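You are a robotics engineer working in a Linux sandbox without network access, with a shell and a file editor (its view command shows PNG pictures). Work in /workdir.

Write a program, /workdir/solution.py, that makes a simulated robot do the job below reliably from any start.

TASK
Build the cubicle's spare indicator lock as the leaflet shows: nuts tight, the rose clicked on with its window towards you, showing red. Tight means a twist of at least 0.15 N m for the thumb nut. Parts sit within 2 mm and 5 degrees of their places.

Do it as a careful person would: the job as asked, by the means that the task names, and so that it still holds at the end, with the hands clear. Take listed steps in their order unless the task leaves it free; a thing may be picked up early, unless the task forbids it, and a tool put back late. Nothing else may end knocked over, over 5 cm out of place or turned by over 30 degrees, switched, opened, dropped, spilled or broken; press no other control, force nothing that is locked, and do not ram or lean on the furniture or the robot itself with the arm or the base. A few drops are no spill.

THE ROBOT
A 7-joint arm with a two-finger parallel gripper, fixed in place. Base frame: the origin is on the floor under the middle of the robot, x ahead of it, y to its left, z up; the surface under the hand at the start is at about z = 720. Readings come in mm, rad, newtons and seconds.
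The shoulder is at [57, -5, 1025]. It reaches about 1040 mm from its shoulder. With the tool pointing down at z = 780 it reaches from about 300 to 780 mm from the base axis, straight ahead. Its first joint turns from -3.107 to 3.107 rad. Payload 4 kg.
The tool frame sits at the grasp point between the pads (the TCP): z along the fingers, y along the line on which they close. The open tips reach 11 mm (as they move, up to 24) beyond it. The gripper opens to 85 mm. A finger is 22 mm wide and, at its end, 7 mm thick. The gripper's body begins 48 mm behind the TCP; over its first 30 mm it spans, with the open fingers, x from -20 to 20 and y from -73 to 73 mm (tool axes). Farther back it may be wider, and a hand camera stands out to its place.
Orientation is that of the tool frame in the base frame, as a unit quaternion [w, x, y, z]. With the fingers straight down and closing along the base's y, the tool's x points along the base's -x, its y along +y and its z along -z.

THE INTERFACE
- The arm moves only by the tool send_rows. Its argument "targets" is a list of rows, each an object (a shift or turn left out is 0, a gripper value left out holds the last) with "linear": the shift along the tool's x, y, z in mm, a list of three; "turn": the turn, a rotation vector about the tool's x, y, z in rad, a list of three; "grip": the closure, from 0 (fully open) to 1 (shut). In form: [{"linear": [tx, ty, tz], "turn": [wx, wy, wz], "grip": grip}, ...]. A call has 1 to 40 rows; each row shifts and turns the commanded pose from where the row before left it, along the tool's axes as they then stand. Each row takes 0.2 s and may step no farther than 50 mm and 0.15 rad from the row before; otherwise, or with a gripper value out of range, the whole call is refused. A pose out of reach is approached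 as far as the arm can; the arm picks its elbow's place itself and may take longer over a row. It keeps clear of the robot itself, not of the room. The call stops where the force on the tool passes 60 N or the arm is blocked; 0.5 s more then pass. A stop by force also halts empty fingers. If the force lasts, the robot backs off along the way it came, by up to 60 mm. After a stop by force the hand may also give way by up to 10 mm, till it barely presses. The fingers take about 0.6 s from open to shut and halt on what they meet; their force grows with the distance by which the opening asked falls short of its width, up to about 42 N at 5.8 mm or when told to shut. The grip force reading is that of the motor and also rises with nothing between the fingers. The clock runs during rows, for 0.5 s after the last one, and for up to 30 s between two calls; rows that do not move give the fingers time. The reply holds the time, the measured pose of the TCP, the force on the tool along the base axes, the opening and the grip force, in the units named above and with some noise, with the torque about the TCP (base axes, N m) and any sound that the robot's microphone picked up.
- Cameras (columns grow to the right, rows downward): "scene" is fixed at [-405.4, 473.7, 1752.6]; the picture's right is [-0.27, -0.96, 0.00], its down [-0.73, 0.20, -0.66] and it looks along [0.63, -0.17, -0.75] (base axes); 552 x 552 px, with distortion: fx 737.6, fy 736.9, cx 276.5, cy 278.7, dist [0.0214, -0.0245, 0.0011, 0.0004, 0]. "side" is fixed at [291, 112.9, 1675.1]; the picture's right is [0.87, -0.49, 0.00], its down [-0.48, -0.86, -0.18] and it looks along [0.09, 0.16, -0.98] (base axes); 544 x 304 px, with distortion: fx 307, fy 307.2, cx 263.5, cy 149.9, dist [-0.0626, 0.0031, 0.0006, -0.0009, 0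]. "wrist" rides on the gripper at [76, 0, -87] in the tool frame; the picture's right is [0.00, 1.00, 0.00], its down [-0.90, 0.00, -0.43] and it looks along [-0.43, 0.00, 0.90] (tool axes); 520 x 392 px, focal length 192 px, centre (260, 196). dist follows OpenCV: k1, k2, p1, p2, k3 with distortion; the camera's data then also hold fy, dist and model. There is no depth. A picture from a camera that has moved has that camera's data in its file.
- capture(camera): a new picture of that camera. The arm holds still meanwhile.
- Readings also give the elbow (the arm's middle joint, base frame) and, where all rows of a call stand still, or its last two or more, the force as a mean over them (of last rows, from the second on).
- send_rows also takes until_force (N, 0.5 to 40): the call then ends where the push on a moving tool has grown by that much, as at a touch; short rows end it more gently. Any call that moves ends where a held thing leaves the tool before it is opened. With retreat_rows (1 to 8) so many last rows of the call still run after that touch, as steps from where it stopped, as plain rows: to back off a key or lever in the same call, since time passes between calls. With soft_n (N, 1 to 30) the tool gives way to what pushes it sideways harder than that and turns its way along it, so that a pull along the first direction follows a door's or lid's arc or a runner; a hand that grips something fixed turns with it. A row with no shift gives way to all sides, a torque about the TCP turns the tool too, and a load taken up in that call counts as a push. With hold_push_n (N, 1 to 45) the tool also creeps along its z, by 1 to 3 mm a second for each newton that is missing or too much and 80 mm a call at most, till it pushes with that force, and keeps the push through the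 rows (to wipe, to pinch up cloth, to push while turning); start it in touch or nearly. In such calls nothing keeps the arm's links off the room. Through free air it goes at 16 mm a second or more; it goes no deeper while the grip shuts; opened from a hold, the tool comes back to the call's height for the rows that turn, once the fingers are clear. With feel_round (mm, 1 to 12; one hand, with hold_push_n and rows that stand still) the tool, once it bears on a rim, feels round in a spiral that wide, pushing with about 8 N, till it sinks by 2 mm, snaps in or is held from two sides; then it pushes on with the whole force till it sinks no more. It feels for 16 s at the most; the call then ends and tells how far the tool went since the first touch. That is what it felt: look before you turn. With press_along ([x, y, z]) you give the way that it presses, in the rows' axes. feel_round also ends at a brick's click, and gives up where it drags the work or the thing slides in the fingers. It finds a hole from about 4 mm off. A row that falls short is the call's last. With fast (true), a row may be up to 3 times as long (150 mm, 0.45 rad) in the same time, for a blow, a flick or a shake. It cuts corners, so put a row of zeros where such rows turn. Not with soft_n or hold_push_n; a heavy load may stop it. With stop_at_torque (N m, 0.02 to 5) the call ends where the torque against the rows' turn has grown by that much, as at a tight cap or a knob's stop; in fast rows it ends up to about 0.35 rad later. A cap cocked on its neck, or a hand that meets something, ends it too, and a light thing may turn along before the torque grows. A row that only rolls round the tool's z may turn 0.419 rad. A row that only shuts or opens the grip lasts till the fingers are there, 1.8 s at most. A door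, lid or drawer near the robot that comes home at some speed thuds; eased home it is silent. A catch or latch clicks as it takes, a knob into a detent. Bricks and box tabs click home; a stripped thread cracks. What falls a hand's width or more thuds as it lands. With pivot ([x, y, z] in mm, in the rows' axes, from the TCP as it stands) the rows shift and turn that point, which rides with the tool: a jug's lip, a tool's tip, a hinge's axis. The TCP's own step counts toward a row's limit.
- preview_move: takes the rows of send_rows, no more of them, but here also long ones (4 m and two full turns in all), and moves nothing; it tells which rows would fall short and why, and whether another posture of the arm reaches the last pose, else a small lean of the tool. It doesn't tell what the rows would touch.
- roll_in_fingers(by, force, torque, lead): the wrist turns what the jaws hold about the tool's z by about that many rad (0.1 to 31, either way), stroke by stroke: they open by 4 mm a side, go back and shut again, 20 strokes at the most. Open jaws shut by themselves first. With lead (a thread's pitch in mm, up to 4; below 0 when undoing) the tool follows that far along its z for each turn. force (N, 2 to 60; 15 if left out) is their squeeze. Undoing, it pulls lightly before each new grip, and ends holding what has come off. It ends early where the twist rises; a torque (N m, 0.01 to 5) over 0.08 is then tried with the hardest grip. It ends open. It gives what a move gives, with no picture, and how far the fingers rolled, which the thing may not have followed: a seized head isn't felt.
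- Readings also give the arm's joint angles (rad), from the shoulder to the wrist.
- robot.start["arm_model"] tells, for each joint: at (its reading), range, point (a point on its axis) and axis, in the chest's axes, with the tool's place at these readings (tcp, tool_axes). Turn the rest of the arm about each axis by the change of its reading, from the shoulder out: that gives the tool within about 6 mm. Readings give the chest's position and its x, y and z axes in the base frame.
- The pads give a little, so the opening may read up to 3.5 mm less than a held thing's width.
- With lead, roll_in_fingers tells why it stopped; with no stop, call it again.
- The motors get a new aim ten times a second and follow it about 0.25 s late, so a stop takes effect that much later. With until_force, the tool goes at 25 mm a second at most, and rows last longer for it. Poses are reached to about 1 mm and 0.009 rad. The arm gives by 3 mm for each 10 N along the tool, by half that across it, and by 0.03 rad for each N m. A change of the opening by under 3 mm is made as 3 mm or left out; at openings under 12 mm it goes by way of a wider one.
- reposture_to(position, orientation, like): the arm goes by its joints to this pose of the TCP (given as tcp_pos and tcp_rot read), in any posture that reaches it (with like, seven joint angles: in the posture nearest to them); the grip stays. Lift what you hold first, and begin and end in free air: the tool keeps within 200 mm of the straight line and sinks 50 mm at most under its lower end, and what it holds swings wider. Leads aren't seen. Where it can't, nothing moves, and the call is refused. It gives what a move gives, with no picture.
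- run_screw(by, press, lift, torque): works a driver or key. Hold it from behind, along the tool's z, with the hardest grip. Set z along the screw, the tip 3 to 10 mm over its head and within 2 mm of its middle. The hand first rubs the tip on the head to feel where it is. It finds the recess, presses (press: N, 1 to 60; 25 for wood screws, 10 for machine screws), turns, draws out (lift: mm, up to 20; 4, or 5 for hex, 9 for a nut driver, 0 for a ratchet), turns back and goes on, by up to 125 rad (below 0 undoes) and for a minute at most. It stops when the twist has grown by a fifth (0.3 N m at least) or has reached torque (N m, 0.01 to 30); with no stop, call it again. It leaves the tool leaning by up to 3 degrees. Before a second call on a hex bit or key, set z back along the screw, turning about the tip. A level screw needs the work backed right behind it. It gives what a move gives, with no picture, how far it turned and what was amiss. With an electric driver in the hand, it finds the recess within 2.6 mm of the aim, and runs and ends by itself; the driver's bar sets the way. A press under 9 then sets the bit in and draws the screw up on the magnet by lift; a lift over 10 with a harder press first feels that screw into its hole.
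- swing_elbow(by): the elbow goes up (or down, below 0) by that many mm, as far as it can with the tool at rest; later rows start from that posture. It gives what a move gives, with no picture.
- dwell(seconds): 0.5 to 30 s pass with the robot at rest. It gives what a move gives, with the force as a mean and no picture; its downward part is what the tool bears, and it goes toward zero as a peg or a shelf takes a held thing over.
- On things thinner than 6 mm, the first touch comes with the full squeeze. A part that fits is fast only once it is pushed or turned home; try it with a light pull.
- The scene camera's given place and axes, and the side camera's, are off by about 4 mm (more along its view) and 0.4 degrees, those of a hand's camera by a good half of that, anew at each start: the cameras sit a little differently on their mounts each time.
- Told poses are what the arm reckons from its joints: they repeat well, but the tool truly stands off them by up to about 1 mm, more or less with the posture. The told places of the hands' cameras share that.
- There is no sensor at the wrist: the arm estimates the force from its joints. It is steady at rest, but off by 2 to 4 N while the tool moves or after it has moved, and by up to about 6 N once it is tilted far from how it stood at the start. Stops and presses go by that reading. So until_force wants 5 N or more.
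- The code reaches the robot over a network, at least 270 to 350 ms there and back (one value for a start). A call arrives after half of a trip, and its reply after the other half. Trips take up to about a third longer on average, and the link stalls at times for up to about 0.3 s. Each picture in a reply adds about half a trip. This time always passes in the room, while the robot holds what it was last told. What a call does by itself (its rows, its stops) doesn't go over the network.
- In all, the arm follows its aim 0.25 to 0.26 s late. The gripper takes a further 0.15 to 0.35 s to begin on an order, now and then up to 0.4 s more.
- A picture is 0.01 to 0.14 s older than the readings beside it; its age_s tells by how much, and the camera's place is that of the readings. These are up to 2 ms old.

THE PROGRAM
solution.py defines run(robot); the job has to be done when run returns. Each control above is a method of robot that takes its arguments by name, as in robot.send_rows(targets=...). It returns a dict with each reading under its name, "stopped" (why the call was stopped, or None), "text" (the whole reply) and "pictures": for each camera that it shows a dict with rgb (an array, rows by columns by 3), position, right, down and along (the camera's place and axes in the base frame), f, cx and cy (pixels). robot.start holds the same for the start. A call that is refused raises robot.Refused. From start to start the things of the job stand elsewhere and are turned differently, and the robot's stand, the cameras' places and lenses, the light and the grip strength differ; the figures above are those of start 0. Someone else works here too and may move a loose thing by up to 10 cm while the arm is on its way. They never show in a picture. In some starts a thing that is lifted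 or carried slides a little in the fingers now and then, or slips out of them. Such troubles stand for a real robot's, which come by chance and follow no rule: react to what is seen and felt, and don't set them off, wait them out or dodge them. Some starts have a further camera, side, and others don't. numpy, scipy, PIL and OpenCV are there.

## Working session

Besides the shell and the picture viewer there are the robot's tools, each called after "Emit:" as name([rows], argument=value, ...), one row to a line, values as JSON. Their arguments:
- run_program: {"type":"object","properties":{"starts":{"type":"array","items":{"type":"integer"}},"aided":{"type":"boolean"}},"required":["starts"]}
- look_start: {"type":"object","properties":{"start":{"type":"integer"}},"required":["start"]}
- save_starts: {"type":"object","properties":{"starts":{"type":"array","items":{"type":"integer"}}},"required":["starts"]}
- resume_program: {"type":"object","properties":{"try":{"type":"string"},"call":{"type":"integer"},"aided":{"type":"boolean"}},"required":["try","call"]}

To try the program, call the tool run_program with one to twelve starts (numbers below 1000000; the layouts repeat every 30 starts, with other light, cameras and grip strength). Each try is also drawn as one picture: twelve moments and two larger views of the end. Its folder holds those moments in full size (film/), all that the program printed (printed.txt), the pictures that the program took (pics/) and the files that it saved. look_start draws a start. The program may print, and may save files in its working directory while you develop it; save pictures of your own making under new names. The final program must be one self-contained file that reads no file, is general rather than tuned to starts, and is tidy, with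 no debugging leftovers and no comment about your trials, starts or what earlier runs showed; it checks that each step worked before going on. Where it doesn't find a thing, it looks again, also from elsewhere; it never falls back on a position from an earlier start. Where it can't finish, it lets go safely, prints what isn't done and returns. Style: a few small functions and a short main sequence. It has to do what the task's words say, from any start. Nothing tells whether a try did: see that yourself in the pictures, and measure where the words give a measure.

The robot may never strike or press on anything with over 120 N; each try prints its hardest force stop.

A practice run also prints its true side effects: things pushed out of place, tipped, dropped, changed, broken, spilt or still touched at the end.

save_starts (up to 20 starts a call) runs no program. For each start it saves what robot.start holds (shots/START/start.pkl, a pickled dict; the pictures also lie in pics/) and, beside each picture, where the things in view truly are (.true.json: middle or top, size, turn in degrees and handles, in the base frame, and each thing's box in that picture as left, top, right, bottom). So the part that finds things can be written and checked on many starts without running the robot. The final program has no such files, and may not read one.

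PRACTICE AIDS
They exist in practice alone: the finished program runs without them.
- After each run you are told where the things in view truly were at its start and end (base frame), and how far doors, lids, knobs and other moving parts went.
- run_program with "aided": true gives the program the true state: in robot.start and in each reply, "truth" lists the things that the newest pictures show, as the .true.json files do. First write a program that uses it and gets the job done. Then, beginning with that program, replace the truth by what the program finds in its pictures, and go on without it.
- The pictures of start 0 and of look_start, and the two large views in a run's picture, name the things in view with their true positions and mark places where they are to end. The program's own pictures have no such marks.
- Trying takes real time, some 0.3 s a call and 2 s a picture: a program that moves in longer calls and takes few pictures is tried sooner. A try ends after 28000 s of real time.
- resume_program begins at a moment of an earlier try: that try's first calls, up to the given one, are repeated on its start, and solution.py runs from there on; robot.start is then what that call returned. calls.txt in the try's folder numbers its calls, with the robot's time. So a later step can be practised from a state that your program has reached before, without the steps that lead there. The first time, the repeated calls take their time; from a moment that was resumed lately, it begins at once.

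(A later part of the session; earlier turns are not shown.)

```bash
cd /workdir && sed -n 420,830p solution.py
```

```text
def hues(rgb):
    """For each pixel, as logarithms: red over green, blue over green, and green."""
    r, g, b = np.log(cv2.GaussianBlur(rgb.astype(np.float32), (0, 0), 0.8) + 8).transpose(2, 0, 1)
    return np.dstack([r - g, b - g, g])


def colours(hue):
    """How surely each pixel is GREY, BRASS, RED, BLUE and GREEN."""
    def above(value, limit):
        return (0.5 + (value - limit) / 0.14).clip(0, 1)
    r, b, glare = hue[..., 0], hue[..., 1], ((hue[..., 2] - 4.95) / 0.35).clip(0, 1)
    red, blue = above(r, 0.45) * above(b, -0.3), above(b, 0.45)
    brass, green = above(-b, 0.36 - 0.27 * glare) * above(r, -0.15), above(-r, 0.22) * (1 - blue)
    return np.array([1 - np.max([brass, red, blue, green], axis=0), brass, red, blue, green])


class View:
    """A picture, with the poses of its camera and of the tool."""

    def __init__(self, picture, mount=TOLD_MOUNT, gap=85.0):
        axes = Rotation.from_matrix(np.c_[picture["right"], picture["down"], picture["along"]]).as_matrix()
        self.tool = pose(picture["position"], axes) @ inv(TOLD_MOUNT)
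        self.camera, self.fingers = self.tool @ mount, finger_shape(gap)
        self.rgb, self.f, self.maps = picture["rgb"], picture["f"], {}
        self.centre = np.array([picture["cx"], picture["cy"]]) - 0.5
        light = (self.rgb.astype(np.float32) + 4) ** 1.8
        sharp, gain = cv2.GaussianBlur(light, (0, 0), 0.6), cv2.GaussianBlur(light, (0, 0), 4) ** -0.72 / 115
        self.slopes = cv2.Scharr(sharp, -1, 1, 0) * gain, cv2.Scharr(sharp, -1, 0, 1) * gain

    @cached_property
    def colours(self):
        return colours(hues(self.rgb))

    def layers(self, coarse):
        """Maps of the colours, then of the edges in eight directions, shrunk by that factor."""
        if coarse not in self.maps:
            (gx, gy), angles, brush = self.slopes, np.arange(8) * np.pi / 8, np.ones((2 * coarse + 1,) * 2)
            total = (gx ** 2 + gy ** 2).sum(-1) + 1e-6
            edges = [((gx * np.cos(a) + gy * np.sin(a)) ** 2).sum(-1) ** 2 / total / (total + 0.25) for a in angles]
            edges = [cv2.GaussianBlur(cv2.dilate(e, brush), (0, 0), 0.8 * coarse) for e in edges]
            self.maps[coarse] = np.array([255 * layer[::coarse, ::coarse] for layer in (*self.colours, *edges)], np.uint8)
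        return self.maps[coarse]

    @cached_property
    def busy(self):
        """Where edges run in crossing directions, as round a part and not along a table's edge."""
        gx, gy = self.slopes
        xx, xy, yy = (gx * gx).sum(-1), (gx * gy).sum(-1), (gy * gy).sum(-1)
        xx, xy, yy = (cv2.GaussianBlur(a * (xx + yy) / ((xx + yy) ** 2 + 0.3), (0, 0), 6) for a in (xx, xy, yy))
        return (14 * (xx + yy - np.hypot(xx - yy, 2 * xy)) - 0.5).clip(0, 1)

    def pixels(self, local):
        return self.centre + self.f * local[..., :2] / local[..., 2:].clip(1)

    def project(self, points):
        return self.pixels(apply(inv(self.camera), points))

    def shows(self, points, others=()):
        """Whether each point lies in the picture, behind neither the fingers nor other things."""
        uv = self.project(points)
        seen = (uv > 4).all(-1) & (uv < np.array(self.rgb.shape[1::-1]) - 5).all(-1)
        for shape, at in [(self.fingers, self.tool), *others]:
            seen &= ~shape.hides(apply(inv(at), points), apply(inv(at), self.camera[:3, 3]))
        return seen

    def outline(self, shape, poses, others=(), every=1):
        """For each pose: edge points (camera frame), their pixels and normals, and which show."""
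        local = inv(self.camera) @ poses
        eyes = inv(local)[:, :3, 3]
        points, tangents = shape.outline(eyes, every)
        seen = ~shape.hides(points, eyes[:, None]) & self.shows(apply(poses, points), others)
        near = apply(local, points)
        uv = self.pixels(near)
        along = self.pixels(apply(local, points + 0.1 * tangents)) - uv
        return near, uv, along[..., ::-1] * (1, -1) / (norm(along, axis=-1, keepdims=True) + 1e-9), seen

    def nearest_edges(self, uv, normals, reach):
        """How far along its normal the likeliest edge lies from each pixel, and how clear it is."""
        steps = np.arange(-np.ceil(2.5 * reach), np.ceil(2.5 * reach) + 0.1, 0.25)
        nx, ny = normals.T.astype(np.float32)[..., None]
        lines = [(uv[:, :1] + side * ny + steps * nx, uv[:, 1:] - side * nx + steps * ny) for side in (-0.7, 0.7)]
        gx, gy = (sum(cv2.remap(slope, *np.float32(line), cv2.INTER_CUBIC) for line in lines) / 2 for slope in self.slopes)
        across = ((gx * nx[..., None] + gy * ny[..., None]) ** 2).sum(-1)
        total, slope = (gx ** 2 + gy ** 2).sum(-1) + 1e-6, np.sqrt(across)
        before, here, after = slope[:, :-2], slope[:, 1:-1], slope[:, 2:]
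        clear = ((here >= before) & (here > after)) * ((across / total) ** 2 * across / (across + 0.12))[:, 1:-1]
        best = np.arange(len(uv)), (clear * np.exp(-0.5 * (steps[1:-1] / reach) ** 2)).argmax(1)
        fine = (before - after)[best] / np.minimum((before - 2 * here + after)[best], -1e-6)
        return steps[1:-1][best[1]] + 0.125 * fine.clip(-1, 1), clear[best]

    def match(self, shape, at, reach, others=()):
        """Edge offsets, their weights, and how twists of the shape and the camera change them."""
        near, uv, normals, seen = (a[0] for a in self.outline(shape, at[None], others))
        if not seen.any():
            return np.zeros(0), np.zeros(0), np.zeros((0, 12))
        near, uv, normals = near[seen], uv[seen], normals[seen]
        offsets, clear = self.nearest_edges(uv, normals, reach)
        pull = np.c_[normals, -(normals * near[:, :2]).sum(1) / near[:, 2]] * self.f / near[:, 2:]
        own = inv(at) @ self.camera
        own_pull = pull @ own[:3, :3].T
        rates = np.c_[own_pull, np.cross(apply(own, near), own_pull), -pull, -np.cross(near, pull)]
        return offsets, clear / (1 + (offsets / (0.6 * reach)) ** 2) ** 2, rates


def matches(views, shape, at, reach, others=()):
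    return [np.concatenate(a) for a in zip(*(view.match(shape, at, reach, others) for view in views))]


def agreement(views, shape, at, others=()):
    """From 0 to 1: how far the pictures bear out the shape's edges, whichever way these run."""
    _, weights, rates = matches(views, shape, at, 1.5, others)
    rates = rates[:, :3]
    shares = np.linalg.solve(rates.T @ rates + np.eye(3), rates.T @ (weights[:, None] * rates))
    return np.sqrt(max(0, np.linalg.eigvals(shares).real.min()) * weights.sum() / (len(weights) + 5))


def fit(views, shape, guess, spread, reaches=REACHES, others=(), frame=np.eye(4)):
    """The pose that lays the shape's edges on the pictures'.

    spread: how far it may be from the guess, along and about the axes of frame (given in the shape's)."""
    at, stiffness = guess, 1 / np.array(spread, float) ** 2
    carry = np.array([twist_of(frame @ twist(1e-4 * e) @ inv(frame)) for e in np.eye(6)]).T / 1e-4
    for reach in reaches:
        offsets, weights, rates = matches(views, shape, at, reach, others)
        rates = rates[:, :6] @ carry
        pulls = rates.T @ (weights * offsets) - stiffness * twist_of(inv(guess @ frame) @ at @ frame)
        step = np.linalg.solve(rates.T @ (weights[:, None] * rates) + np.diag(stiffness), pulls)
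        at = at @ frame @ twist(step) @ inv(frame)
    return at


def best_fit(views, shape, guesses, spread, others=()):
    """Of the fits from each of the guesses, the one that agrees best, and how well."""
    fits = [fit(views, shape, guess, spread, others=others) for guess in guesses]
    return max(((at, agreement(views, shape, at, others)) for at in fits), key=second)


def fit_mount(views, shape, at):
    """The camera's pose on the tool, from views all round a level thing and from the open pads."""
    stiffness = 1 / np.array([50, 50, 50, 0.005, 0.005, 1, 3, 3, 4, 0.005, 0.005, 0.005]) ** 2
    mount, total, pad_views = TOLD_MOUNT, np.zeros(12), [copy.copy(view) for view in views]
    for reach, pads in [(reach, 0) for reach in (8, 8, 6, 6, 4, 4, 3, 2, 1.5, 1)] + [(reach, 1) for reach in (2, 2, 1.5, 1, 1, 1)]:
        for view, pad_view in zip(views, pad_views):
            view.camera, pad_view.camera, pad_view.fingers = view.tool @ mount, mount, Shape()
        offsets, weights, rates = matches(pad_views, PADS, np.eye(4), reach)
        of_pads = offsets, pads * weights, rates * np.repeat([0, 1], 6)
        offsets, weights, rates = (np.concatenate(a) for a in zip(of_pads, matches(views, shape, at, reach)))
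        weights = weights / reach ** 2
        step = np.linalg.solve(rates.T @ (weights[:, None] * rates) + np.diag(stiffness),
                               rates.T @ (weights * offsets) - stiffness * total)
        at, mount, total = at @ twist(step[:6]), mount @ twist(step[6:]), total + step
    return at, mount


# ---------------------------------------------------------------- searching pictures for shapes

def even_turns(count):
    """Orientations spread evenly over all there are."""
    s = np.arange(count) + 0.5
    a, b, r = 2 * np.pi * s / np.sqrt(2), 2 * np.pi * s / 1.533751168755204, s / count
    halves = np.sqrt(r) * [np.sin(a), np.cos(a)], np.sqrt(1 - r) * [np.sin(b), np.cos(b)]
    return Rotation.from_quat(np.vstack(halves).T).as_matrix()


@cache
def resting_turns(shape):
    """Some thousands of orientations in which the shape may lie: none that holds its middle high."""
    def low(turns):
        heights = ((shape.middle - shape.points[::6]) @ turns[:, 2].T).max(0)
        return turns[(heights < heights.min() + max(17.5, shape.radius / 3.3)) & ((turns[:, 2, 2] > 0) | (shape is not COVER))]
    faces = spin(np.pi / 2 * np.array([(1, 0, 0), (2, 0, 0), (3, 0, 0), (0, 1, 0), (0, 3, 0)]))
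    return low(np.vstack([even_turns(3500 * 3500 // len(low(even_turns(3500)))), *(UPRIGHT @ face for face in faces)]))


UPRIGHT = spin(np.outer(round_about(90), (0, 0, 1)))
STANDING, ANYHOW = [True], [True, False]  # whether each search at a place is for the shape upright
LEVEL, LOOSE = [5, 5, 2, 0.01, 0.01, 0.2], [5, 5, 5, 0.3, 0.3, 0.3]


def sums(view, layer, uv, seen, steps, coarse=1):
    """For each pose and each step across the picture: the sum of the layers under the pose's points."""
    layers, uv, steps = view.layers(coarse), (uv / coarse).round(), (steps / coarse).round().astype(np.int32)
    _, height, width = layers.shape
    cells = (layer * height + uv[..., 1]) * width + uv[..., 0]
    cells, columns = np.unique(cells[seen].astype(np.int32), return_inverse=True)
    counts = csr_matrix((np.ones(len(columns), np.float32), (np.nonzero(seen)[0], columns)), (len(uv), len(cells)))
    return np.hstack([counts @ layers.take(cells[:, None] + some @ (1, width), mode="clip")
                      for some in np.array_split(steps, len(steps) // 50 + 1)]) / 255


def colour_sums(view, shape, poses, others, steps):
    spots = apply(poses, shape.spots[:, :3])
    on_top = shape.distance(shape.spots[:, :3] + 4 * poses[:, None, 2, :3]) > 0  # steel sides mirror the green board
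    seen = view.shows(spots, others) & (on_top | (shape.spots[:, 3] != GREY))
    return sums(view, shape.spots[:, 3], view.project(spots), seen, steps), seen.sum(1, keepdims=True)


def brass_overlap(view, shape, at, others):
    """The area common to the shape and the brass around it in the picture, and the area of either."""
    across, eye = np.linspace(-1, 1, 41) * (shape.radius + 8), view.camera[:3, 3]
    patch = apply(at, shape.middle) + grid(across, across, [0]) @ view.camera[:3, :3].T
    patch = patch[view.shows(patch, others)]
    inside = shape.hides(apply(inv(at), 2 * patch - eye), apply(inv(at), eye))
    x, y = view.project(patch).round().astype(int).T
    return np.minimum(view.colours[BRASS, y, x], inside).sum(), np.maximum(view.colours[BRASS, y, x], inside).sum()


def likeness(views, shape, at, others=()):
    """How well the pictures bear out the shape's edges and colours at this pose, from 0 to 1."""
    edges = agreement(views, shape, at, others)
    if shape is COVER:  # the case's rim has the same outline, so the ring has to show too
        return min(edges, 1.7 * agreement(views, RING, at, others))
    if BRASS in shape.spots[:, 3]:
        common, either = np.sum([brass_overlap(view, shape, at, others) for view in views], axis=0)
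        return np.sqrt(edges) * common / (either + 1)
    hits, count = np.sum([colour_sums(view, shape, at[None], others, np.zeros((1, 2))) for view in views], axis=0)
    return edges * hits.sum() / max(1, count.sum())


def rough_poses(views, shape, place, others, turns, heights, keep, coarse=1):
    """The likeliest of these orientations, each with the shape's middle moved to the best spot and height near place."""
    poses = np.tile(np.eye(4), (len(turns), 1, 1))
    poses[:, :3, :3], poses[:, :3, 3] = turns, place - turns @ shape.middle
    count = np.ceil((3 + shape.radius // 8) / coarse)
    reach = 2 * coarse * np.arange(-count, count + 1)
    moves, totals = grid(reach, reach, heights), [0, 1, 0, 1]
    for view in views:
        steps = view.project(place + moves) - view.project(place)
        _, uv, normals, seen = view.outline(shape, poses, others, every=len(shape.points) // 70 + 1)
        layer = EDGES + np.round(np.arctan2(normals[..., 1], normals[..., 0]) * 8 / np.pi) % 8
        edges = sums(view, layer, uv, seen, steps, coarse), seen.sum(1, keepdims=True)
        totals = [a + b for a, b in zip(totals, edges + colour_sums(view, shape, poses, others, steps))]
    score, found = totals[0] / totals[1] * totals[2] / totals[3], []
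    for i in np.argsort(-score.max(1)):
        if all(np.trace(at[:3, :3].T @ turns[i]) < 2.8 for at in found):
            found.append(shift(*moves[score[i].argmax()]) @ poses[i])
            if len(found) == keep:
                break
    return found


def twins(shape, at):
    """The poses half a turn from this one, in which the shape may look much the same."""
    flips = [turn(z=np.pi)] + [turn(x=np.pi), turn(y=np.pi)] * (shape is not COVER)
    return [at @ pose(centre) @ flip @ pose(-centre) for flip in flips for centre in (shape.middle, shape.centroid)]


def squared(shape, at):
    """The nearest pose in which the shape lies on one of its faces."""
    k, middle = abs(at[2, :3]).argmax(), apply(at, shape.middle)
    return pose(middle, spin(np.cross(at[:3, k] * np.sign(at[2, k]), (0, 0, 1)))) @ pose(-middle) @ at


def polish(views, shape, guess, others, solids, spread=LOOSE, reaches=(2, 2, 1.5, 1.5, 1, 1, 1)):
    """The pose fitted from a close guess, and its likeness: none if it floats over the solids or sinks in the first."""
    at = fit(views, shape, guess, spread, reaches, others, pose(shape.middle))
    points = apply(at, shape.points)
    rests = not solids or clearance(points, solids).min() < 4.5 and clearance(points, solids[:1]).min() > -4.5
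    return at, rests * likeness(views, shape, at, others)


def search(views, shape, place, upright, others, solids):
    """The best pose with the shape's middle near place, and its likeness."""
    views = sorted((view for view in views if view.shows(place[None]).all()),
                   key=lambda view: norm(view.camera[:3, 3] - place))[:4]
    if not views:
        return None, 0
    coarse = 1 if upright or shape.radius < 24 else 2

    def judged(guess, *reaches):
        at, score = polish(views, shape, guess, others, solids, LEVEL if upright else LOOSE, *reaches)
        return at, score * (0.85 if tilt(at) > 2.2 and shape is not NUT else 1)

    if upright:
        rough = [at for heights in ([0], (-9, -4.5, 4.5)) for at in rough_poses(views, shape, place, others, UPRIGHT, heights, 3)]
    else:
        rough = rough_poses(views, shape, place, others, resting_turns(shape), (-9, -4.5, 0, 4.5), 14, coarse)
    best, _ = max((judged(at, (4, 4)[:2 * coarse - 2] + (3, 2, 1.5, 1, 1)) for at in rough), key=second)
    return max(map(judged, [best, *twins(shape, best)[:2 if upright else 6]]), key=second)


def best_find(views, shape, places, ways, others, solids, enough=0.45):
    """The likeliest pose of the shape at one of the places, and its likeness."""
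    def better(best, place, upright):
        if best[1] >= enough:
            return best
        at, score = search(views, shape, place, upright, others, solids)
        return max(best, (at, score * (1 if upright else 0.9), place), key=second)

    best = None, 0, None
    for place, upright in product(places, ways):
        best = better(best, place, upright)
    for _ in range(2):  # a find off the middle of a search may be only the fringe of the part
        if best[1] > 0.15 and norm(apply(best[0], shape.middle) - best[2]) > 3:
            best = better(best, apply(best[0], shape.middle), ways[-1])
    return best[:2]


def likely_places(views, board, shape, others):
    """The spots on and around the board that show most of the shape's colours, best first."""
    us, vs = np.arange(-402, 403, 3), np.arange(-162, 130, 3)
    cells, own = grid(us, vs, [2]), np.unique(shape.spots[:, 3]).astype(int)
    points, beside = apply(board, cells), (abs(cells[:, :2]) > (286, 131)).any(1)
    total, count = np.zeros(len(cells)), np.full(len(cells), 0.3)
    for view in views:
        x, y = view.project(points).round().astype(int).T
        seen = view.shows(points) & (y < view.centre[1] + 8)
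        count[seen] += 1
        seen[seen] = view.shows(points[seen], others)
        x, y = x[seen], y[seen]
        total[seen] += view.colours[own[:, None], y, x].max(0) * np.where(beside[seen] & (GREY in own), view.busy[y, x], 1)
    total[clearance(points + (0, 0, 3), others) < 7] = 0
    share = cv2.GaussianBlur((total / count).reshape(len(us), -1), (0, 0), shape.radius / 8, borderType=cv2.BORDER_CONSTANT).ravel()
    while share.max() > 0.05:
        best = points[share.argmax()]
        share[norm(points - best, axis=1) < 0.7 * shape.radius + 9] = 0
        yield best + (0, 0, shape.middle[2] - 2)


def board_in(picture, height):
    """The pose of the green board's top, with y away from the robot, or None unless all of it shows."""
    span = np.arange(-1200, 1201, 3)
    ray = grid(span, span, [height]).reshape(len(span), -1, 3) - picture["position"]
    uv = ray @ np.c_[picture["right"], picture["down"]] / (ray @ picture["along"]).clip(1)[..., None]
    bend = 1 + picture.get("dist", [0])[0] * (uv ** 2).sum(-1, keepdims=True).clip(max=2)
    uv = uv * bend * picture["f"] + (picture["cx"] - 0.5, picture["cy"] - 0.5)
    green = colours(hues(cv2.remap(picture["rgb"], uv.astype(np.float32), None, cv2.INTER_LINEAR)))[-1] > 0.5
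    green = cv2.morphologyEx(green.astype(np.uint8), cv2.MORPH_OPEN, np.ones((5, 5)))
    for contour in cv2.findContours(green.T.copy(), cv2.RETR_EXTERNAL, cv2.CHAIN_APPROX_SIMPLE)[0]:
        middle, size, degrees = cv2.minAreaRect(contour)
        if (abs(np.sort(size) * 3 / (267, 577) - 1) < 0.08).all():
            at = shift(*(np.array(middle) * 3 - 1200), height) @ turn(z=np.radians(degrees + 90 * (size[0] < size[1])))
            return at if at[:2, 1] @ at[:2, 3] > 0 else at @ turn(z=np.pi)
    return None


# ---------------------------------------------------------------- the arm

class Arm:
    """Moves the tool to poses in the base frame and takes pictures with the hand camera."""

    def __init__(self, robot):
        self.robot, self.reading = robot, robot.start
        self.mount, self.offset = TOLD_MOUNT, np.zeros(3)
        self.clicked = False  # whether a catch was heard to snap in, and not to pop out since
        self.aim = self.tool
        model = robot.start["arm_model"]
        first, shoulder, _, elbow, _, wrist, _ = np.array(model["point"])
        self.shoulder = np.add(robot.start["chest position"], (*first[:2], shoulder[2]))
        self.upper, self.fore, self.hand = norm(elbow - shoulder), norm(wrist - elbow), norm(model["tcp"] - wrist)
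        self.span = self.upper + self.fore - 7

    @property
    def tool(self):
        w, x, y, z = self.reading["tcp_rot"]
        return pose(self.reading["tcp_pos"] + self.offset, Rotation.from_quat([x, y, z, w]).as_matrix())

    @property
    def gap(self):
        return self.reading["finger_gap"]

    def bearing(self, at):
        return np.arctan2(at[..., 1, 3] - self.shoulder[1], at[..., 0, 3] - self.shoulder[0])

    def wrist(self, at):
        """From the shoulder to the wrist, with the tool at this pose."""
        return at[..., :3, 3] - self.hand * at[..., :3, 2] - self.shoulder

    def bend(self, poses):
        """The angle between the forearm and the tool at each pose, with the elbow up."""
        wrist = self.wrist(poses)
        far, out = norm(wrist, axis=-1), norm(wrist[..., :2], axis=-1)
        corner = np.arccos(((far ** 2 + self.fore ** 2 - self.upper ** 2) / (2 * far * self.fore)).clip(-1, 1))
        pitch = np.arctan2(wrist[..., 2], out) - corner
        outward = (poses[..., :2, 2] * wrist[..., :2]).sum(-1) / out
        return np.arccos((np.cos(pitch) * outward + np.sin(pitch) * poses[..., 2, 2]).clip(-1, 1))

    def strain(self, poses):
        """How awkward each pose of the tool is for the arm; infinite where it can't be taken."""
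        lean, wrist = np.pi - tilt(poses), self.wrist(poses)
        beyond = (norm(wrist, axis=-1) - self.span).clip(0) / self.hand
        cramped = (330 - norm(wrist[..., :2], axis=-1)).clip(0) / 100
        rolled = (abs(wrap(heading(poses) - self.bearing(poses))) - 2.3).clip(0)
        cost = 0.3 * lean + 0.6 * lean ** 2 + 5 * (lean - 0.9).clip(0) + 12 * beyond + 2 * cramped ** 2 + 0.8 * rolled ** 2
        return np.where((lean < 1.15) & (beyond < 0.08) & (cramped < 0.75) & (self.bend(poses) < 1.9), cost, np.inf)

    def reaching(self, target, pivot):
        """The least tilt about pivot that brings the target within reach."""
        bearing = self.bearing(target)
        for angle in np.arange(0, 0.9, 0.005):
            lean = pose(pivot) @ turn(angle * np.sin(bearing), -angle * np.cos(bearing)) @ pose(-pivot)
            if norm(self.wrist(lean @ target)) < self.span:
                break
        return lean

    def lean_and_roll(self, at):
        """The tool's lean from straight down, and its roll from facing away from the robot."""
        axis = np.cross((0, 0, -1.0), at[:3, 2])
        lean = axis / (norm(axis) + 1e-12) * np.arctan2(norm(axis), -at[2, 2])
        return lean, wrap(heading(spin(-lean) @ at[:3, :3]) - self.bearing(at))

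    def path(self, start, end, step):
        """Poses along a straight line, rolling the way that keeps the wrist off its stops."""
        (lean0, roll0), (lean1, roll1) = self.lean_and_roll(start), self.lean_and_roll(end)
        roll, joint = wrap(roll1 - roll0), self.reading["joint angles"][6]
        if abs(roll) > 0.3:
            roll = wrap(joint + roll) - joint
        sweep, way = roll + wrap(self.bearing(end) - self.bearing(start)), (end - start)[:3, 3]
        count = int(max(norm(way) / step, (abs(sweep) + norm(lean1 - lean0)) / 0.145)) + 1
        return np.array([pose(start[:3, 3] + t * way, spin(lean0 + t * (lean1 - lean0)))
                         @ turn(z=roll0 + self.bearing(start) + t * sweep) @ DOWN for t in np.arange(count + 1) / count])
```

```bash
cd /workdir && sed -n 830,1180p solution.py
```

```text
                         @ turn(z=roll0 + self.bearing(start) + t * sweep) @ DOWN for t in np.arange(count + 1) / count])

    def call(self, control, **arguments):
        """Returns why the call was stopped, or None."""
        try:
            self.reading = getattr(self.robot, control)(**arguments)
        except self.robot.Refused as refusal:
            raise Trouble(f"{control} was refused: {refusal}") from refusal
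        for sound in re.findall("snap|pop", " ".join(re.findall("heard.*", self.reading["text"]))):
            self.clicked = sound == "snap"
        return self.reading["stopped"]

    def move(self, *targets, step=45, **options):
        """Goes through the targets. Returns why that ended early, or None."""
        rows, stopped = [], None
        for start, end in zip((self.aim, *targets), targets):
            poses = self.path(start, end, step)
            rows += [{"linear": m[:3, 3].tolist(), "turn": spin_of(m).tolist()} for m in inv(poses[:-1]) @ poses[1:]]
        while rows and not stopped:
            rows, stopped = rows[40:], self.call("send_rows", targets=rows[:40], **options)
            if not stopped and "out of reach" in self.reading["text"]:
                stopped = "out of reach"
        self.aim = self.tool if stopped else targets[-1]
        return stopped

    def go(self, *targets, step=45):
        """A move that nothing should stop."""
        stopped = self.move(*targets, step=step)
        if stopped:
            raise Trouble(f"the move ended early: {stopped}")
        if np.greater(apart(self.aim, self.tool), (2.5, 0.025)).any():
            self.aim = self.tool

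    def settle(self, target, within=0.35):
        """Goes to the target and comes at it again until the joints' friction leaves it close."""
        away = pose(-3 * target[:3, 2] - 2 * self.wrist(target) / self.span) @ target
        self.go(target, step=15)
        for turns in range(8):
            error = (target - self.tool)[:3, 3]
            if norm(error * (1, 1, 0.4)) < within + 0.04 * turns:
                break
            self.aim = pose(-error * max(0.4, 0.85 / (1 + turns))) @ self.aim
            self.go(away, away, away, target)

    def press(self, push, way=np.zeros(3), **options):
        """Presses straight down while going the given way, and eases off again. Returns the force from the side."""
        count = int(np.clip(norm(way) / 4, 8, 40))
        rows = [{"linear": (way @ self.tool[:3, :3] / count).tolist()}] * count
        stopped = self.call("send_rows", targets=rows, hold_push_n=push, press_along=(-self.tool[2, :3]).tolist(), **options)
        *sideways, upward = self.reading["force"]
        self.aim = shift(z=-0.62 * max(0, upward - 2) * (not stopped)) @ self.tool
        self.move(self.tool, step=3)
        return norm(sideways)

    def open_to(self, gap):
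        self.call("send_rows", targets=[{"grip": float(np.clip(1 - gap / 85, 0, 1))}])

    def look(self):
        picture = self.robot.capture(camera="wrist")["pictures"]["wrist"]
        view = View(picture, self.mount, self.gap)
        drift = 0.4 * (view.tool - self.tool)[:3, 3]
        self.offset, self.aim = self.offset + drift, pose(drift) @ self.aim
        return view

    def viewpoint(self, place, yaw, height, back):
        """A pose of the tool so high over place and so far back from it, with the camera on the side of yaw."""
        target = pose(place) @ turn(z=yaw) @ shift(-back, 0, height) @ DOWN
        return self.reaching(shift(z=10) @ target, place) @ target

    def twisted(self):
        joints = self.reading["joint angles"]
        return abs(joints[2]) > 1.3 or abs(joints[4]) > 1.4 or joints[5] < 0

    def untwist(self, target):
        """Goes to the target by the joints, ending with the elbow up and the wrist bent down."""
        x, y, z, w = Rotation.from_matrix(target[:3, :3]).as_quat()
        like = [self.bearing(target), 0.6, 0, 1.4, 0, 1.1, self.lean_and_roll(target)[1]]
        stopped = self.call("reposture_to", position=(target[:3, 3] - self.offset).tolist(),
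                            orientation=[w, x, y, z], like=np.array(like).tolist())
        self.aim = self.tool
        if stopped:
            raise Trouble(f"the change of posture ended early: {stopped}")


# ---------------------------------------------------------------- knowing where things are

class Bench:
    """Where the board, the case and the parts are, and what the hand holds."""

    def __init__(self, arm):
        self.arm, self.parts = arm, lock_parts()
        self.board, self.case, self.case_lost = None, None, False
        self.load = self.grasp = None  # the part held, and the tool's pose on it

    def things(self, but=None):
        known = [(CASE, self.case)] + [(part.shape, part.at) for part in self.parts if part is not but]
        return [(shape, at) for shape, at in known if at is not None]

    def solids(self, but=None):
        return [(BOARD, self.board), (LEAFLET, self.board @ LEAFLET_PLACE), *self.things(but)]

    def seat(self, part):
        return self.case @ shift(*part.seat)

    def over_case(self, part):
        return (abs(apply(inv(self.case) @ part.at, part.shape.middle)[:2]) < (88, 46)).all()

    def home(self):
        return self.arm.viewpoint(apply(self.board, (0, -25, 0)), heading(self.board) + np.pi / 2, 273, 4)

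    def travel(self, target, descend=True):
        """Goes up, across and down to the target, keeping the hand and its load clear."""
        arm, points = self.arm, hand_points(round(self.arm.gap))
        if self.load:
            points = np.vstack([points, apply(inv(self.grasp), self.load.shape.points[::5])])
        for height in self.board[2, 3] + np.arange(32, 300, 8):
            ends = [shift(z=max(0, height - apply(at, points)[:, 2].min())) @ at for at in (arm.aim, target)]
            up, over, down = (arm.reaching(at, at[:3, 3]) @ at for at in (*ends, target))
            if clearance(apply(arm.path(up, over, 12), points).reshape(-1, 3), self.solids()).min() > 10:
                break
        arm.go(up, up, over, *[over, down] * descend, step=25 if self.load else 45)

    def go_home(self):
        """Takes the hand high over the board, with the arm in a plain posture."""
        with suppress(Trouble):
            self.travel(self.home())
        if self.arm.twisted() or apart(self.arm.tool, self.home())[0] > 10:
            self.arm.untwist(self.home())

    def view(self, place, yaw, height, back):
        self.travel(self.arm.viewpoint(place, yaw, height, back), descend=False)
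        return self.arm.look()

    def views_round(self, place, count):
        """Close pictures of place while the tool makes half a turn over it."""
        arm = self.arm
        first = wrap(heading(arm.tool) - arm.bearing(pose(place))).clip(-2.8, 2.8)
        first = first if abs(first) > 0.4 else 0.4
        yaws = arm.bearing(pose(place)) + first - np.sign(first) * np.linspace(0, np.pi, count)
        return [self.view(place, yaw, 52, 0) for yaw in yaws]

    def move_case(self, at):
        for part in self.parts:
            if part.fitted:
                part.at = levelled(at) @ inv(self.case) @ part.at
        self.case = levelled(at)

    def track_case(self, views, hiding=()):
        """Brings the case's pose up to date, by the cover once that is on."""
        cover = self.parts[3]
        shape, known = (COVER, self.seat(cover)) if cover.fitted else (CASE, self.case)
        others = [thing for thing in (*self.things(), *hiding) if thing[0] is not shape]
        guesses = [known @ shift(*way) for way in grid((0, -3, 3), (0, -3, 3))]
        at, score = best_fit(views, shape, guesses, [5, 5, 0.5 if len(views) > 1 else 0.02, 0.001, 0.001, 0.1], others)
        self.case_lost = score < (0.15 if len(views) > 1 else 0.12)
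        if self.case_lost:
            raise Trouble("the case is not where it was")
        if len(views) > 1 or score > agreement(views, shape, known, others) + 0.18:
            self.move_case(shift(z=self.case[2, 3] - at[2, 3]) @ at if self.parts[0].fitted else at)


def find_board(bench):
    """Finds the board with the room's cameras, and then from above it."""
    arm, pictures = bench.arm, bench.arm.robot.start["pictures"]
    for sideways in 0, 250, -250, 0:
        found = [at for at in (board_in(picture, BOARD_HEIGHT) for picture in pictures.values()) if at is not None]
        if found:
            break
        arm.go(shift(450, sideways, BOARD_HEIGHT + 330) @ DOWN)
        pictures = {name: arm.robot.capture(camera=name)["pictures"][name] for name in pictures}
    else:
        raise Trouble("the work board is not to be seen")
    bench.board = found[0]
    bench.go_home()
    closer = board_in(arm.robot.capture(camera="wrist")["pictures"]["wrist"], BOARD_HEIGHT)
    if closer is not None:
        bench.board = closer


def overview(bench):
    """Pictures of all of the board and the table around it, from two sides."""
    spots = [(u, 0) for u in (-280, -120, 40, 200)] + [(u, np.pi) for u in (280, 120, -40, -200)]
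    return [bench.view(apply(bench.board, (u, -20, 0)), heading(bench.board) + yaw, 103, 38) for u, yaw in spots]


def find_case(bench, views):
    """Finds the case in the pictures of the board and then from close by."""
    places = islice(likely_places(views, bench.board, CASE, ()), 3)
    at, score = best_find(views, CASE, places, STANDING, (), ())
    if score < 0.1:
        raise Trouble("the case is not to be seen")
    mistook_ends = bench.parts[0].fitted and at[:, 0] @ bench.case[:, 0] < 0
    bench.move_case(at @ turn(z=np.pi * mistook_ends))


def track_board(bench, views):
    board = shift(z=bench.case[2, 3] - bench.board[2, 3]) @ bench.board
    guesses = [board @ shift(*way) for way in grid((-4, 4), (-7, -2.5, 2.5, 7))]
    bench.board, score = best_fit(views, BOARD, guesses, [9, 9, 0.01, 1e-4, 1e-4, 0.05])


def calibrate(bench):
    """Measures how the hand camera sits, on the flat cover, and then finds everything."""
    arm, cover, views = bench.arm, bench.parts[3], overview(bench)
    find_case(bench, views)
    places = (place + (0, 0, 6) for place in islice(likely_places(views, bench.board, cover.shape, bench.things()), 2))
    at, score = best_find(views, cover.shape, places, STANDING, bench.things(), ())
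    if score < 0.13:
        raise Trouble("the cover is not to be seen")
    close, over = [], shift(*at[:3, 3] + (0, 0, 55)) @ turn(z=arm.bearing(at) + np.pi / 2)
    for yaw, lean in (np.pi, 0), (-2.2, 0), (-1.1, 0), (0, 0), (0, 0.45):
        bench.travel(over @ turn(y=lean) @ turn(z=yaw) @ DOWN @ shift(x=-30))
        close.append(arm.look())
    at, mount = fit_mount(close, cover.shape, levelled(at))
    if min(agreement([view], cover.shape, at) for view in close) < 0.35:
        raise Trouble("the pictures of the cover do not agree")
    arm.mount, cover.at = mount, at
    for view in views:
        view.camera = view.tool @ mount
    find_case(bench, views)
    bench.track_case(bench.views_round(apply(bench.case, CASE.middle), 2))
    track_board(bench, views)
    identify(bench, views)


def seek(bench, views, part, ways):
    """The likeliest pose of a loose part in the pictures of the board, and its likeness."""
    places = likely_places(views, bench.board, part.shape, bench.things())
    places = islice((place for place in places if all(norm(place - decoy) > 25 for decoy in part.decoys)), 7)
    at, score = best_find(views, part.shape, places, ways, bench.things(), bench.solids(), part.certain + 0.06)
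    return at, score


def identify(bench, views):
    """Finds the loose parts in the pictures: first where they were, then standing, then lying anyhow."""
    loose = [bench.parts[i] for i in (3, 6, 4, 5, 1, 7, 2, 0) if not bench.parts[i].fitted]
    for part in loose:
        if part.at is not None:
            at = fit(views, part.shape, part.at, [2, 2, 1, 0.02, 0.02, 0.05], others=bench.things(part))
            part.at = at if likeness(views, part.shape, at, bench.things(part)) > part.certain else None
    for ways, part in product((STANDING, ANYHOW), loose):
        if part.at is None:
            at, score = seek(bench, views, part, ways)
            part.at, part.tracked = at if score > part.certain - 0.1 * (ways is ANYHOW) else None, False


def places_on_case(bench, views, part, near):
    """Spots on the case at which the part's middle may be, going by its colours; the nearest first."""
    step = 20 + 20 * (part.shape.radius > 35)
    places = apply(bench.case, grid(np.arange(-80, 81, step), np.arange(-40, 41, step), (24, 40)))
    room = clearance(places, bench.solids(part))
    for place in sorted(places[(room > -4) & (room < 19)], key=lambda place: norm((place - near)[:2])):
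        around, own = place + grid(*[(-8, -4, 0, 4, 8)] * 2, (-6, 0)), np.unique(part.shape.spots[:, 3]).astype(int)
        pixels = [view.project(around[view.shows(around)]).round().astype(int).T for view in views]
        if all(view.colours[own[:, None], y, x].max(initial=not len(x)) > 0.5 for view, (x, y) in zip(views, pixels)):
            yield place


def survey(bench, part):
    """Looks over everything again; for the wanted part on the case as well."""
    dropped = bench.arm.tool[:3, 3]
    bench.arm.open_to(85)
    views = overview(bench)
    try:
        bench.track_case(views)
    except Trouble:
        find_case(bench, views)
    close = bench.views_round(apply(bench.case, CASE.middle), 3)
    bench.track_case(close)
    track_board(bench, views)
    identify(bench, views)
    if part.at is not None and likeness(views, part.shape, part.at, bench.things(part)) > part.certain - 0.05:
        return
    taken = [apply(at, shape.middle) for shape, at in bench.things(part) if shape is part.shape]
    places = [place for place in places_on_case(bench, close, part, dropped)
              if all(norm((place - other)[:2]) > 16 for other in (*taken, *part.decoys))]
    at, score = best_find(close, part.shape, places, ANYHOW, bench.things(part), bench.solids(part), 0.42)
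    if score > 0.3:
        part.at = at
    elif part.at is None:  # even a faint likeness is then worth a close look
        at, score = max((at, score), seek(bench, views, part, ANYHOW), key=second)
        if score < 0.12:
            part.decoys = ()
            raise Trouble(f"the {part.name} is not to be seen")
        part.at = at


def seated(bench, part, at):
    """Whether the part, at this pose, lies in its seat; a nut, anywhere along its stud."""
    offset = twist_of(inv(bench.seat(part)) @ at)
    if part.shape is NUT:
        return norm(offset[:2]) < 2.5 and offset[2] < 2.5 and tilt(at) < 0.15
    play = 4 if part.shape is COVER else 1.8  # the cover comes down only on its studs, and then hides the case
    skew = 0.1 if part.shape is HUB else 0.06  # the disc will turn the hub straight
    rise = part.slack if part.shape is ROSE else 1.9  # the rose is pressed home afterwards
    return norm(offset[:2]) < play and -1.9 < offset[2] < rise and norm(offset[3:5]) < 0.08 and abs(offset[5]) < skew


def right_way_round(bench, views, part, at):
    """The pose, or the twin of it that the pictures bear out better. A nut's ends look alike: it keeps its way up."""
    if part.shape is NUT:
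        kept = at[:, 2] @ part.at[:, 2] * part.tracked
        return at @ NUT_FLIP if (kept if abs(kept) > 0.7 else at[2, 2]) < 0 else at
    others, guesses = bench.things(part), (*twins(part.shape, at), squared(part.shape, at))
    rivals = [polish(views, part.shape, guess, others, bench.solids(part)) for guess in guesses]
    return max((at, 1.03 * likeness(views, part.shape, at, others)), *rivals, key=second)[0]


def examine(bench, part):
    """Finds the part's pose from close by, or forgets where it is if it isn't there. Returns the pictures."""
    place, shape = apply(part.at, part.shape.middle), part.shape
    views, guesses = bench.views_round(place, 3), [part.at]
    if bench.over_case(part):
        bench.track_case(views)
        ways = [shift(z=z) for z in (-6, -3, 0, 3, 6)] + [turn(z=yaw) for yaw in (-0.12, 0.12)]
        others, spread = bench.things(part), [2, 2, 2, 0.05, 0.05, 0.1]
        at, score = best_fit(views, shape, [bench.seat(part) @ way for way in ways], spread, others)
        guesses.append(at)
        if likeness(views, shape, at, others) > 0.36 and seated(bench, part, right_way_round(bench, views, part, at)):
            part.at, part.tracked = at, True
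            return views
    scene = bench.things(part), bench.solids(part)
    finds = [polish(views, shape, guess, *scene) for guess in (*guesses, twins(shape, part.at)[0])]
    at, score = max(best_find(views, shape, [place], ANYHOW, *scene, enough=0.53), *finds, key=second)
    if score < 0.28:  # it may have rolled or been pushed a little way
        nearby = (spot for spot in likely_places(views, bench.board, shape, scene[0]) if norm(spot - place) < 45)
        at, score = best_find(views, shape, islice(nearby, 2), ANYHOW, *scene)
    rival = {NUT: HUB, HUB: NUT}.get(shape)
    if score < 0.28 or rival and score < 0.45 and best_find(views, rival, [apply(at, shape.middle)], ANYHOW, *scene)[1] > score + 0.06:
        part.at, part.tracked, part.decoys = None, False, (*part.decoys, place)
        raise Trouble(f"the {part.name} is not where it was")
    at = right_way_round(bench, views, part, at)
    level = fit(views, shape, levelled(at), [3, 3, 3, 0.001, 0.001, 0.1], (1.5, 1, 1), scene[0])
    part.at, part.tracked, part.decoys = level if tilt(at) < 0.06 else at, True, ()
    return views


# ---------------------------------------------------------------- choosing how to grip and where to put

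@dataclass
class Plan:
    grasp: np.ndarray  # the tool's pose in the part's frame
    width: float
    goal: np.ndarray
    seats: bool  # whether the goal is the part's seat, or only a better place to take it from


def free_spots(bench, part, near):
    """A few empty places on the board, handy for the arm and near the given one."""
    spots = apply(bench.board, grid(np.arange(-240, 241, 20), np.arange(-95, 66, 20), [0]))
    cost = abs(norm((spots - bench.arm.shoulder)[:, :2], axis=1) - 540) + 0.3 * norm(spots - near, axis=1)
```

```bash
cd /workdir && sed -n 1180,1494p solution.py
```

```text
    cost = abs(norm((spots - bench.arm.shoulder)[:, :2], axis=1) - 540) + 0.3 * norm(spots - near, axis=1)
    patch, chosen = grid(*[np.arange(-72, 73, 6)] * 2, [3]), []
    patch = patch[norm(patch, axis=1) < 28 + 0.7 * part.shape.radius]
    for spot in spots[np.argsort(cost)]:
        if all(norm(spot - other) > 70 for other in chosen) and clearance(spot + patch, bench.solids(part)).min() > 2.5:
            chosen.append(spot)
    return chosen[:3]


def laid_at(spot, shape, axes):
    """The pose, turned like axes, in which the shape's middle is over the spot and its lowest point on it."""
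    return pose(spot - (*(axes @ shape.middle)[:2], (shape.points @ axes[2]).min()), axes)


def destinations(bench, part):
    """Sets of goals, each with a penalty: the seat, or a free spot with the part more or less righted."""
    spots, lean, shape = free_spots(bench, part, part.at[:3, 3]), tilt(part.at), part.shape
    if lean < (0.6 if shape is COVER else 0.12):
        yield [bench.seat(part) @ turn(z=yaw) for yaw in round_about(12 if shape is NUT else 1)], 0
    axis = np.cross(part.at[:3, 2], (0, 0, 1)) / (np.sin(lean) + 1e-9)
    ways = [(spin(axis * (lean - left)) @ part.at[:3, :3], penalty)
            for left, penalty in ((0, 2.5), (part.leeway, 3), (lean, 10)) if 0 <= lean - left < 2.1]
    if lean > 2.1:  # too far over to be righted at once: it goes on its side first, heavy end down
        sides = spin((0, part.halfway, 0)) @ spin(np.outer(round_about(4), (0, 0, 1)))
        ways += [(axes, 4) for axes in sides if axes[2, :2] @ (shape.centroid - shape.middle)[:2] < 0.5]
    for axes, penalty in ways if spots and shape is not COVER else ():
        goals = [laid_at(spot, shape, yaw @ axes) for spot in spots for yaw in spin(np.outer(round_about(12), (0, 0, 1)))]
        yield [goal for goal in goals if abs(axes[2, 2]) > 0.6 or goal[:2, 2] @ goal[:2, 3] < 0], penalty


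def choose_plan(bench, part):
    """The handiest grip and goal with which the hand stays clear of everything, or None."""
    strains = bench.arm.strain(part.at @ part.grasps[0])
    grasps, widths, costs, strains = (a[np.isfinite(strains)] for a in (*part.grasps, strains))
    costs, solids, options = costs + strains, bench.solids(part), []
    for miss in part.misses:
        costs += 0.5 * (norm((part.at @ grasps - miss)[:, :3, :3], axis=(1, 2)) < 0.3)
    for goals, penalty in destinations(bench, part):
        strains = np.array([bench.arm.strain(goal @ grasps) for goal in goals])
        totals = costs + strains.min(0) + (penalty or np.where(tilt(grasps) > np.pi - 0.45, 0, np.inf))
        options += [(totals[i], i, goals[strains[:, i].argmin()], not penalty) for i in np.flatnonzero(np.isfinite(totals))]
    best, least = None, np.inf
    for cost, i, goal, seats in sorted(options, key=lambda option: option[0]):
        if cost >= least:
            break
        points = apply(grasps[i], hand_points(widths[i] + 0.8, widths[i] + 4.5))
        if part.shape.distance(points).min() > 0:
            ends = np.array([part.at, shift(z=seats * (part.slack - 0.5)) @ goal])
            rooms = clearance(apply(ends, points).reshape(-1, 3), solids).reshape(2, -1).min(1)
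            beside = part.shape.distance(apply(grasps[i] @ shift(z=2), hand_points(widths[i] + 4.5, widths[i] + 10))).min()
            cost += 0.25 * max(0, 3 - rooms.min()) + len(part.misses) * max(0, 2.5 - rooms[0]) + 1.5 * (beside < 0.5)
            if rooms.min() > 0.5 and cost < least:
                best, least = Plan(grasps[i], widths[i], goal, seats), cost
    return best


# ---------------------------------------------------------------- the steps

def pick(bench, part, plan):
    arm, others, planned = bench.arm, bench.things(part), part.at @ plan.grasp
    gaps = plan.width + np.array([3.5, 4.5, 6, 8, 10])
    arm.open_to(max(gaps, key=lambda gap: clearance(apply(planned, hand_points(gap)), bench.solids()).min() + 0.1 * gap))
    bench.travel(planned @ shift(z=-30))
    views = [arm.look()]
    at = fit(views, part.shape, part.at, [3, 3, 0.05, 0.003, 0.003, 0.05], others=others, frame=plan.grasp)
    if likeness(views, part.shape, at, others) < 0.22 or apart(at @ plan.grasp, planned)[0] > 2:
        raise Trouble(f"the {part.name} is no longer where it was")
    target = arm.reaching(planned, apply(planned, (0, 0, 18))) @ planned
    part.misses += (planned,)
    arm.settle(target @ shift(z=-16), 0.7)
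    if arm.move(target, step=4, until_force=8) or (inv(target) @ arm.tool)[2, 3] < -2:
        raise Trouble(f"the fingers met something beside the {part.name}")
    arm.open_to(0)
    if not -3.5 < arm.gap - plan.width < 2:
        raise Trouble(f"the fingers did not close on the {part.name} as planned")
    if not (plan.seats and bench.over_case(part)):
        part.refuge = part.at if plan.seats else plan.goal
    along_pads = twist_of(inv(planned) @ arm.tool) * (1, 0, 1, 0, 1, 0)
    bench.load, bench.grasp = part, plan.grasp @ twist(along_pads)
    part.at, part.tight, part.misses = None, False, ()
    arm.go(shift(z=20) @ arm.aim, step=8)


def measure_load(bench, view):
    """Measures how the part sits in the fingers. Returns whether it is still where it was gripped."""
    shape, guess = bench.load.shape, view.tool @ inv(bench.grasp)
    firm = fit([view], shape, guess, [1.5, 0.3, 0.05, 0.005, 0.005, 0.05], frame=bench.grasp)
    slips = [guess @ bench.grasp @ twist(way) @ inv(bench.grasp)
             for way in np.vstack([np.eye(6), -np.eye(6)])[[0, 2, 5, 6, 8, 11]] * (3, 0, 3, 0, 0, 0.15)]
    fits = [fit([view], shape, slip, [3, 0.3, 3, 0.005, 0.08, 0.15], frame=bench.grasp) for slip in slips]
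    slid = max(fits, key=lambda at: agreement([view], shape, at))
    scores = [agreement([view], shape, at) for at in (firm, slid)]
    held = apart(firm, guess)[0] < 1.3 and scores[0] > max(0.14, 0.7 * scores[1])
    bench.grasp = inv(blend(guess, firm) if held else slid) @ view.tool
    return held


def lower(bench, goal, depth):
    """Takes the load straight down to the goal, or until it bears on something."""
    arm, target = bench.arm, goal @ bench.grasp
    target = arm.reaching(shift(z=depth) @ target, goal[:3, 3]) @ target
    arm.settle(shift(z=depth + 2) @ target)
    stopped = arm.move(shift(z=-3) @ target, step=1, until_force=7)


def release(bench):
    """Opens the fingers as far as there is room, and draws them back."""
    arm, part = bench.arm, bench.load
    arm.go(arm.tool)
    part.at, bench.load = arm.tool @ inv(bench.grasp), None
    room = clearance(apply(arm.tool, hand_points(round(arm.gap) + 5) + (0, 0, -4)), bench.solids(part)).min()
    arm.open_to(arm.gap + 5 + np.clip(2 * room - 2, 0, 5))
    arm.move(arm.aim @ shift(z=-10), step=3)
    arm.go(arm.aim @ shift(z=-15), step=8)


def set_down(bench, goal):
    bench.travel(shift(z=18) @ goal @ bench.grasp)
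    lower(bench, shift(z=-4) @ goal, 12)
    release(bench)


def touch(bench, place):
    """Sets the shut fingers down on whatever is at place, turned so that they have the most room."""
    arm = bench.arm
    targets = [pose(place) @ turn(z=arm.bearing(pose(place)) + yaw) @ DOWN @ shift(z=-tip_depth(0)) for yaw in (0, 0.8, -0.8, 1.6)]
    target = max(targets, key=lambda at: min(3, clearance(apply(shift(z=4) @ at, hand_points(0)), bench.solids()).min()))
    target = arm.reaching(shift(z=15) @ target, place) @ target
    arm.open_to(0)
    bench.travel(shift(z=15) @ target)
    arm.settle(shift(z=15) @ target, 0.7)
    arm.move(shift(z=-6) @ target, step=1, until_force=6)


def drag(bench, part, spot, stops):
    """Presses the fingertips on the part at spot, and takes it along from stop to stop."""
    touch(bench, spot)
    bench.arm.press(10)
    for way in np.diff([spot, *stops], axis=0) * (1, 1, 0):
        for _ in range(count := int(norm(way) / 25) + 1):
            part.at = pose(way / count) @ part.at
            if bench.arm.press(10, way / count) > 12:
                raise Trouble(f"the {part.name} has caught on something")
    bench.arm.go(shift(z=30) @ bench.arm.aim, step=8)


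def drag_cover(bench, cover):
    """The cover can't be pinched off a flat top: it goes back onto its rest, or else over the board's end."""
    ring, downhill = apply(cover.at, (-14, 0, 2)), cover.at[:3, 2] * (1, 1, 0)
    if tilt(cover.at) > 0.4:  # leaning, it slides down only when taken by its upper edge
        edge = max(apply(cover.at, grid([0], (-28, 28), [2])), key=lambda point: point[2]) + 5 * downhill
        return drag(bench, cover, edge, [edge + 18 * downhill / norm(downhill)])
    x, y, _ = apply(inv(bench.board), ring)
    lane = [(x, -22), (-170, -22)] * bool(x > -170) + [(-279, max(y, 0))]
    stops = [(x, -75)] if y < -30 and abs(x + 14) < 50 else lane
    drag(bench, cover, ring, apply(bench.board, [(*stop, 0) for stop in stops]))


def nudge(bench, part):
    """Drags a part that can't be gripped a little way: towards more room, or else towards the board's middle."""
    points, solids = apply(part.at, part.shape.points), bench.solids(part)
    top = np.r_[apply(part.at, part.shape.centroid)[:2], points[:, 2].max()]

    def merit(way):
        room = clearance(points + way + (0, 0, 4), solids).clip(0)
        return np.log(1 + room).mean() - norm(top + way - bench.board[:3, 3]) / 1000
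    drag(bench, part, top, [top + max(spin(np.outer(round_about(16), (0, 0, 1))) @ (8, 0, 0), key=merit)])


def click_on(bench, rose):
    """Presses the rose home with the fingertips."""
    touch(bench, apply(rose.at, (0, 0, 14)))
    bench.arm.press(33)
    bench.arm.go(shift(z=25) @ bench.arm.aim, step=8)
    if not bench.arm.clicked:
        handle(bench, rose)


def centre_hub(bench):
    """Turns the held disc to and fro, which leaves the hub in the middle of the play on its stem."""
    seat = shift(z=1.5) @ bench.seat(bench.load)
    here = shift(*(bench.arm.tool @ inv(bench.grasp))[:2, 3] - seat[:2, 3]) @ seat
    for yaw in 0.11, -0.045, 0:
        target = here @ turn(z=yaw) @ bench.grasp
        bench.arm.go(bench.arm.reaching(target, here[:3, 3]) @ target)


def insert(bench, part, turned):
    """Takes the part into its seat, turned from it as given, and lets go of it there."""
    arm = bench.arm

    def height():
        return (inv(bench.seat(part)) @ arm.tool @ inv(bench.grasp))[2, 3]
    for reach, skew in (1.5, 0), (2, 0.1), (3, -0.1):
        hover = shift(z=part.depth + 12) @ bench.seat(part) @ turned @ bench.grasp
        arm.go(hover, step=8) if skew else bench.travel(hover)
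        view = arm.look()
        if not measure_load(bench, view):
            raise Trouble(f"the {part.name} has slid in the fingers")
        bench.track_case([view], [(part.shape, view.tool @ inv(bench.grasp))])
        lower(bench, bench.seat(part) @ turned @ turn(z=skew * (part.shape is DISC)), part.depth)
        if height() > part.slack:
            arm.press(8, feel_round=reach)
        if height() < part.slack:
            if part.shape is DISC:
                centre_hub(bench)
            return release(bench)
    raise Trouble(f"the {part.name} does not go in")


def tighten(bench, part):
    """Rolls the nut down its stud until the twist rises; first back a little if it jammed before."""
    arm, place = bench.arm, apply(bench.seat(part), (0, 0, tip_depth(20) - 1))
    astride = pose(place) @ turn(z=arm.bearing(pose(place)) + 1.2) @ DOWN
    astride = arm.reaching(astride, place - (0, 0, 16)) @ astride

    def roll(by, **options):
        """Returns whether the nut stopped turning: the twist rose, or the hardest grip slipped."""
        arm.go(shift(z=18) @ astride)
        arm.settle(astride, 0.6)
        stopped = arm.call("roll_in_fingers", by=by, lead=float(np.sign(by)), **options)
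        rolled, arm.aim = arm.reading["fingers rolled"], arm.tool
        if stopped and "twist" not in stopped:
            raise Trouble(f"turning the {part.name} ended early: {stopped}")
        arm.go(shift(z=18) @ arm.aim, step=8)
        return bool(stopped) or rolled < 0.8 * by

    arm.open_to(31)
    bench.travel(shift(z=18) @ astride)
    if part.tight:
        part.tight = False
        roll(-3, force=30, torque=0.4)
    part.tight = any(roll(15, force=20, torque=NUT_TORQUE) for _ in range(4))


def let_go(bench):
    """Puts down what the hand still holds, and takes the hand clear."""
    arm = bench.arm
    for _ in range(2):
        with suppress(Trouble):
            if bench.load:
                arm.open_to(0)
                if arm.gap > 5:
                    set_down(bench, bench.load.refuge)
    with suppress(Trouble):
        bench.load = None
        arm.open_to(arm.gap + 5)
        arm.move(shift(z=25) @ arm.aim, step=8)
        if arm.twisted() and bench.board is not None:
            bench.go_home()


def handle(bench, part):
    """Takes the part to its seat, or to where it is easier to grip."""
    plan = choose_plan(bench, part)
    if plan:
        pick(bench, part, plan)
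        insert(bench, part, inv(bench.seat(part)) @ plan.goal) if plan.seats else set_down(bench, plan.goal)
    elif part.shape is COVER:
        drag_cover(bench, part)
    else:
        nudge(bench, part)


def fit_part(bench, part):
    """Looks at the part and brings it a step nearer to being fitted. Returns whether it was."""
    if part.at is None or bench.case_lost:
        survey(bench, part)
    bench.arm.open_to(85)
    views = examine(bench, part)
    low = (inv(bench.seat(part)) @ part.at)[2, 3] < -4.5
    if not seated(bench, part, part.at):
        handle(bench, part)
    elif part.shape is ROSE and not bench.arm.clicked:
        click_on(bench, part)
    elif part.shape is NUT and not (part.tight and low):
        tighten(bench, part)
        if low and not part.tight:  # it slid down the stud and takes no hold, so it is upside down
            part.at = part.at @ NUT_FLIP
    else:
        part.fitted = True
        bench.track_case(views)
    return part.fitted


def find_things(bench):
    find_board(bench)
    calibrate(bench)
    return True


def persist(tries, step, bench, *arguments):
    """Repeats a step until it is done or keeps meeting the same trouble. Returns whether it is done."""
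    troubles = []
    for _ in range(tries):
        try:
            if step(bench, *arguments):
                return True
        except Trouble as trouble:
            print(f"Trouble: {trouble}.")
            let_go(bench)
            troubles.append(str(trouble))
            if troubles[-5:] == troubles[-1:] * 5:
                break
    return False


def run(robot):
    bench = Bench(Arm(robot))
    if persist(4, find_things, bench):
        all(persist(16, fit_part, bench, part) for part in bench.parts)
        with suppress(Trouble):
            bench.go_home()
    missing = [part.name for part in bench.parts if not part.fitted]
    print(f"Not fitted: {', '.join(missing)}." if missing else "The lock is assembled.")
```

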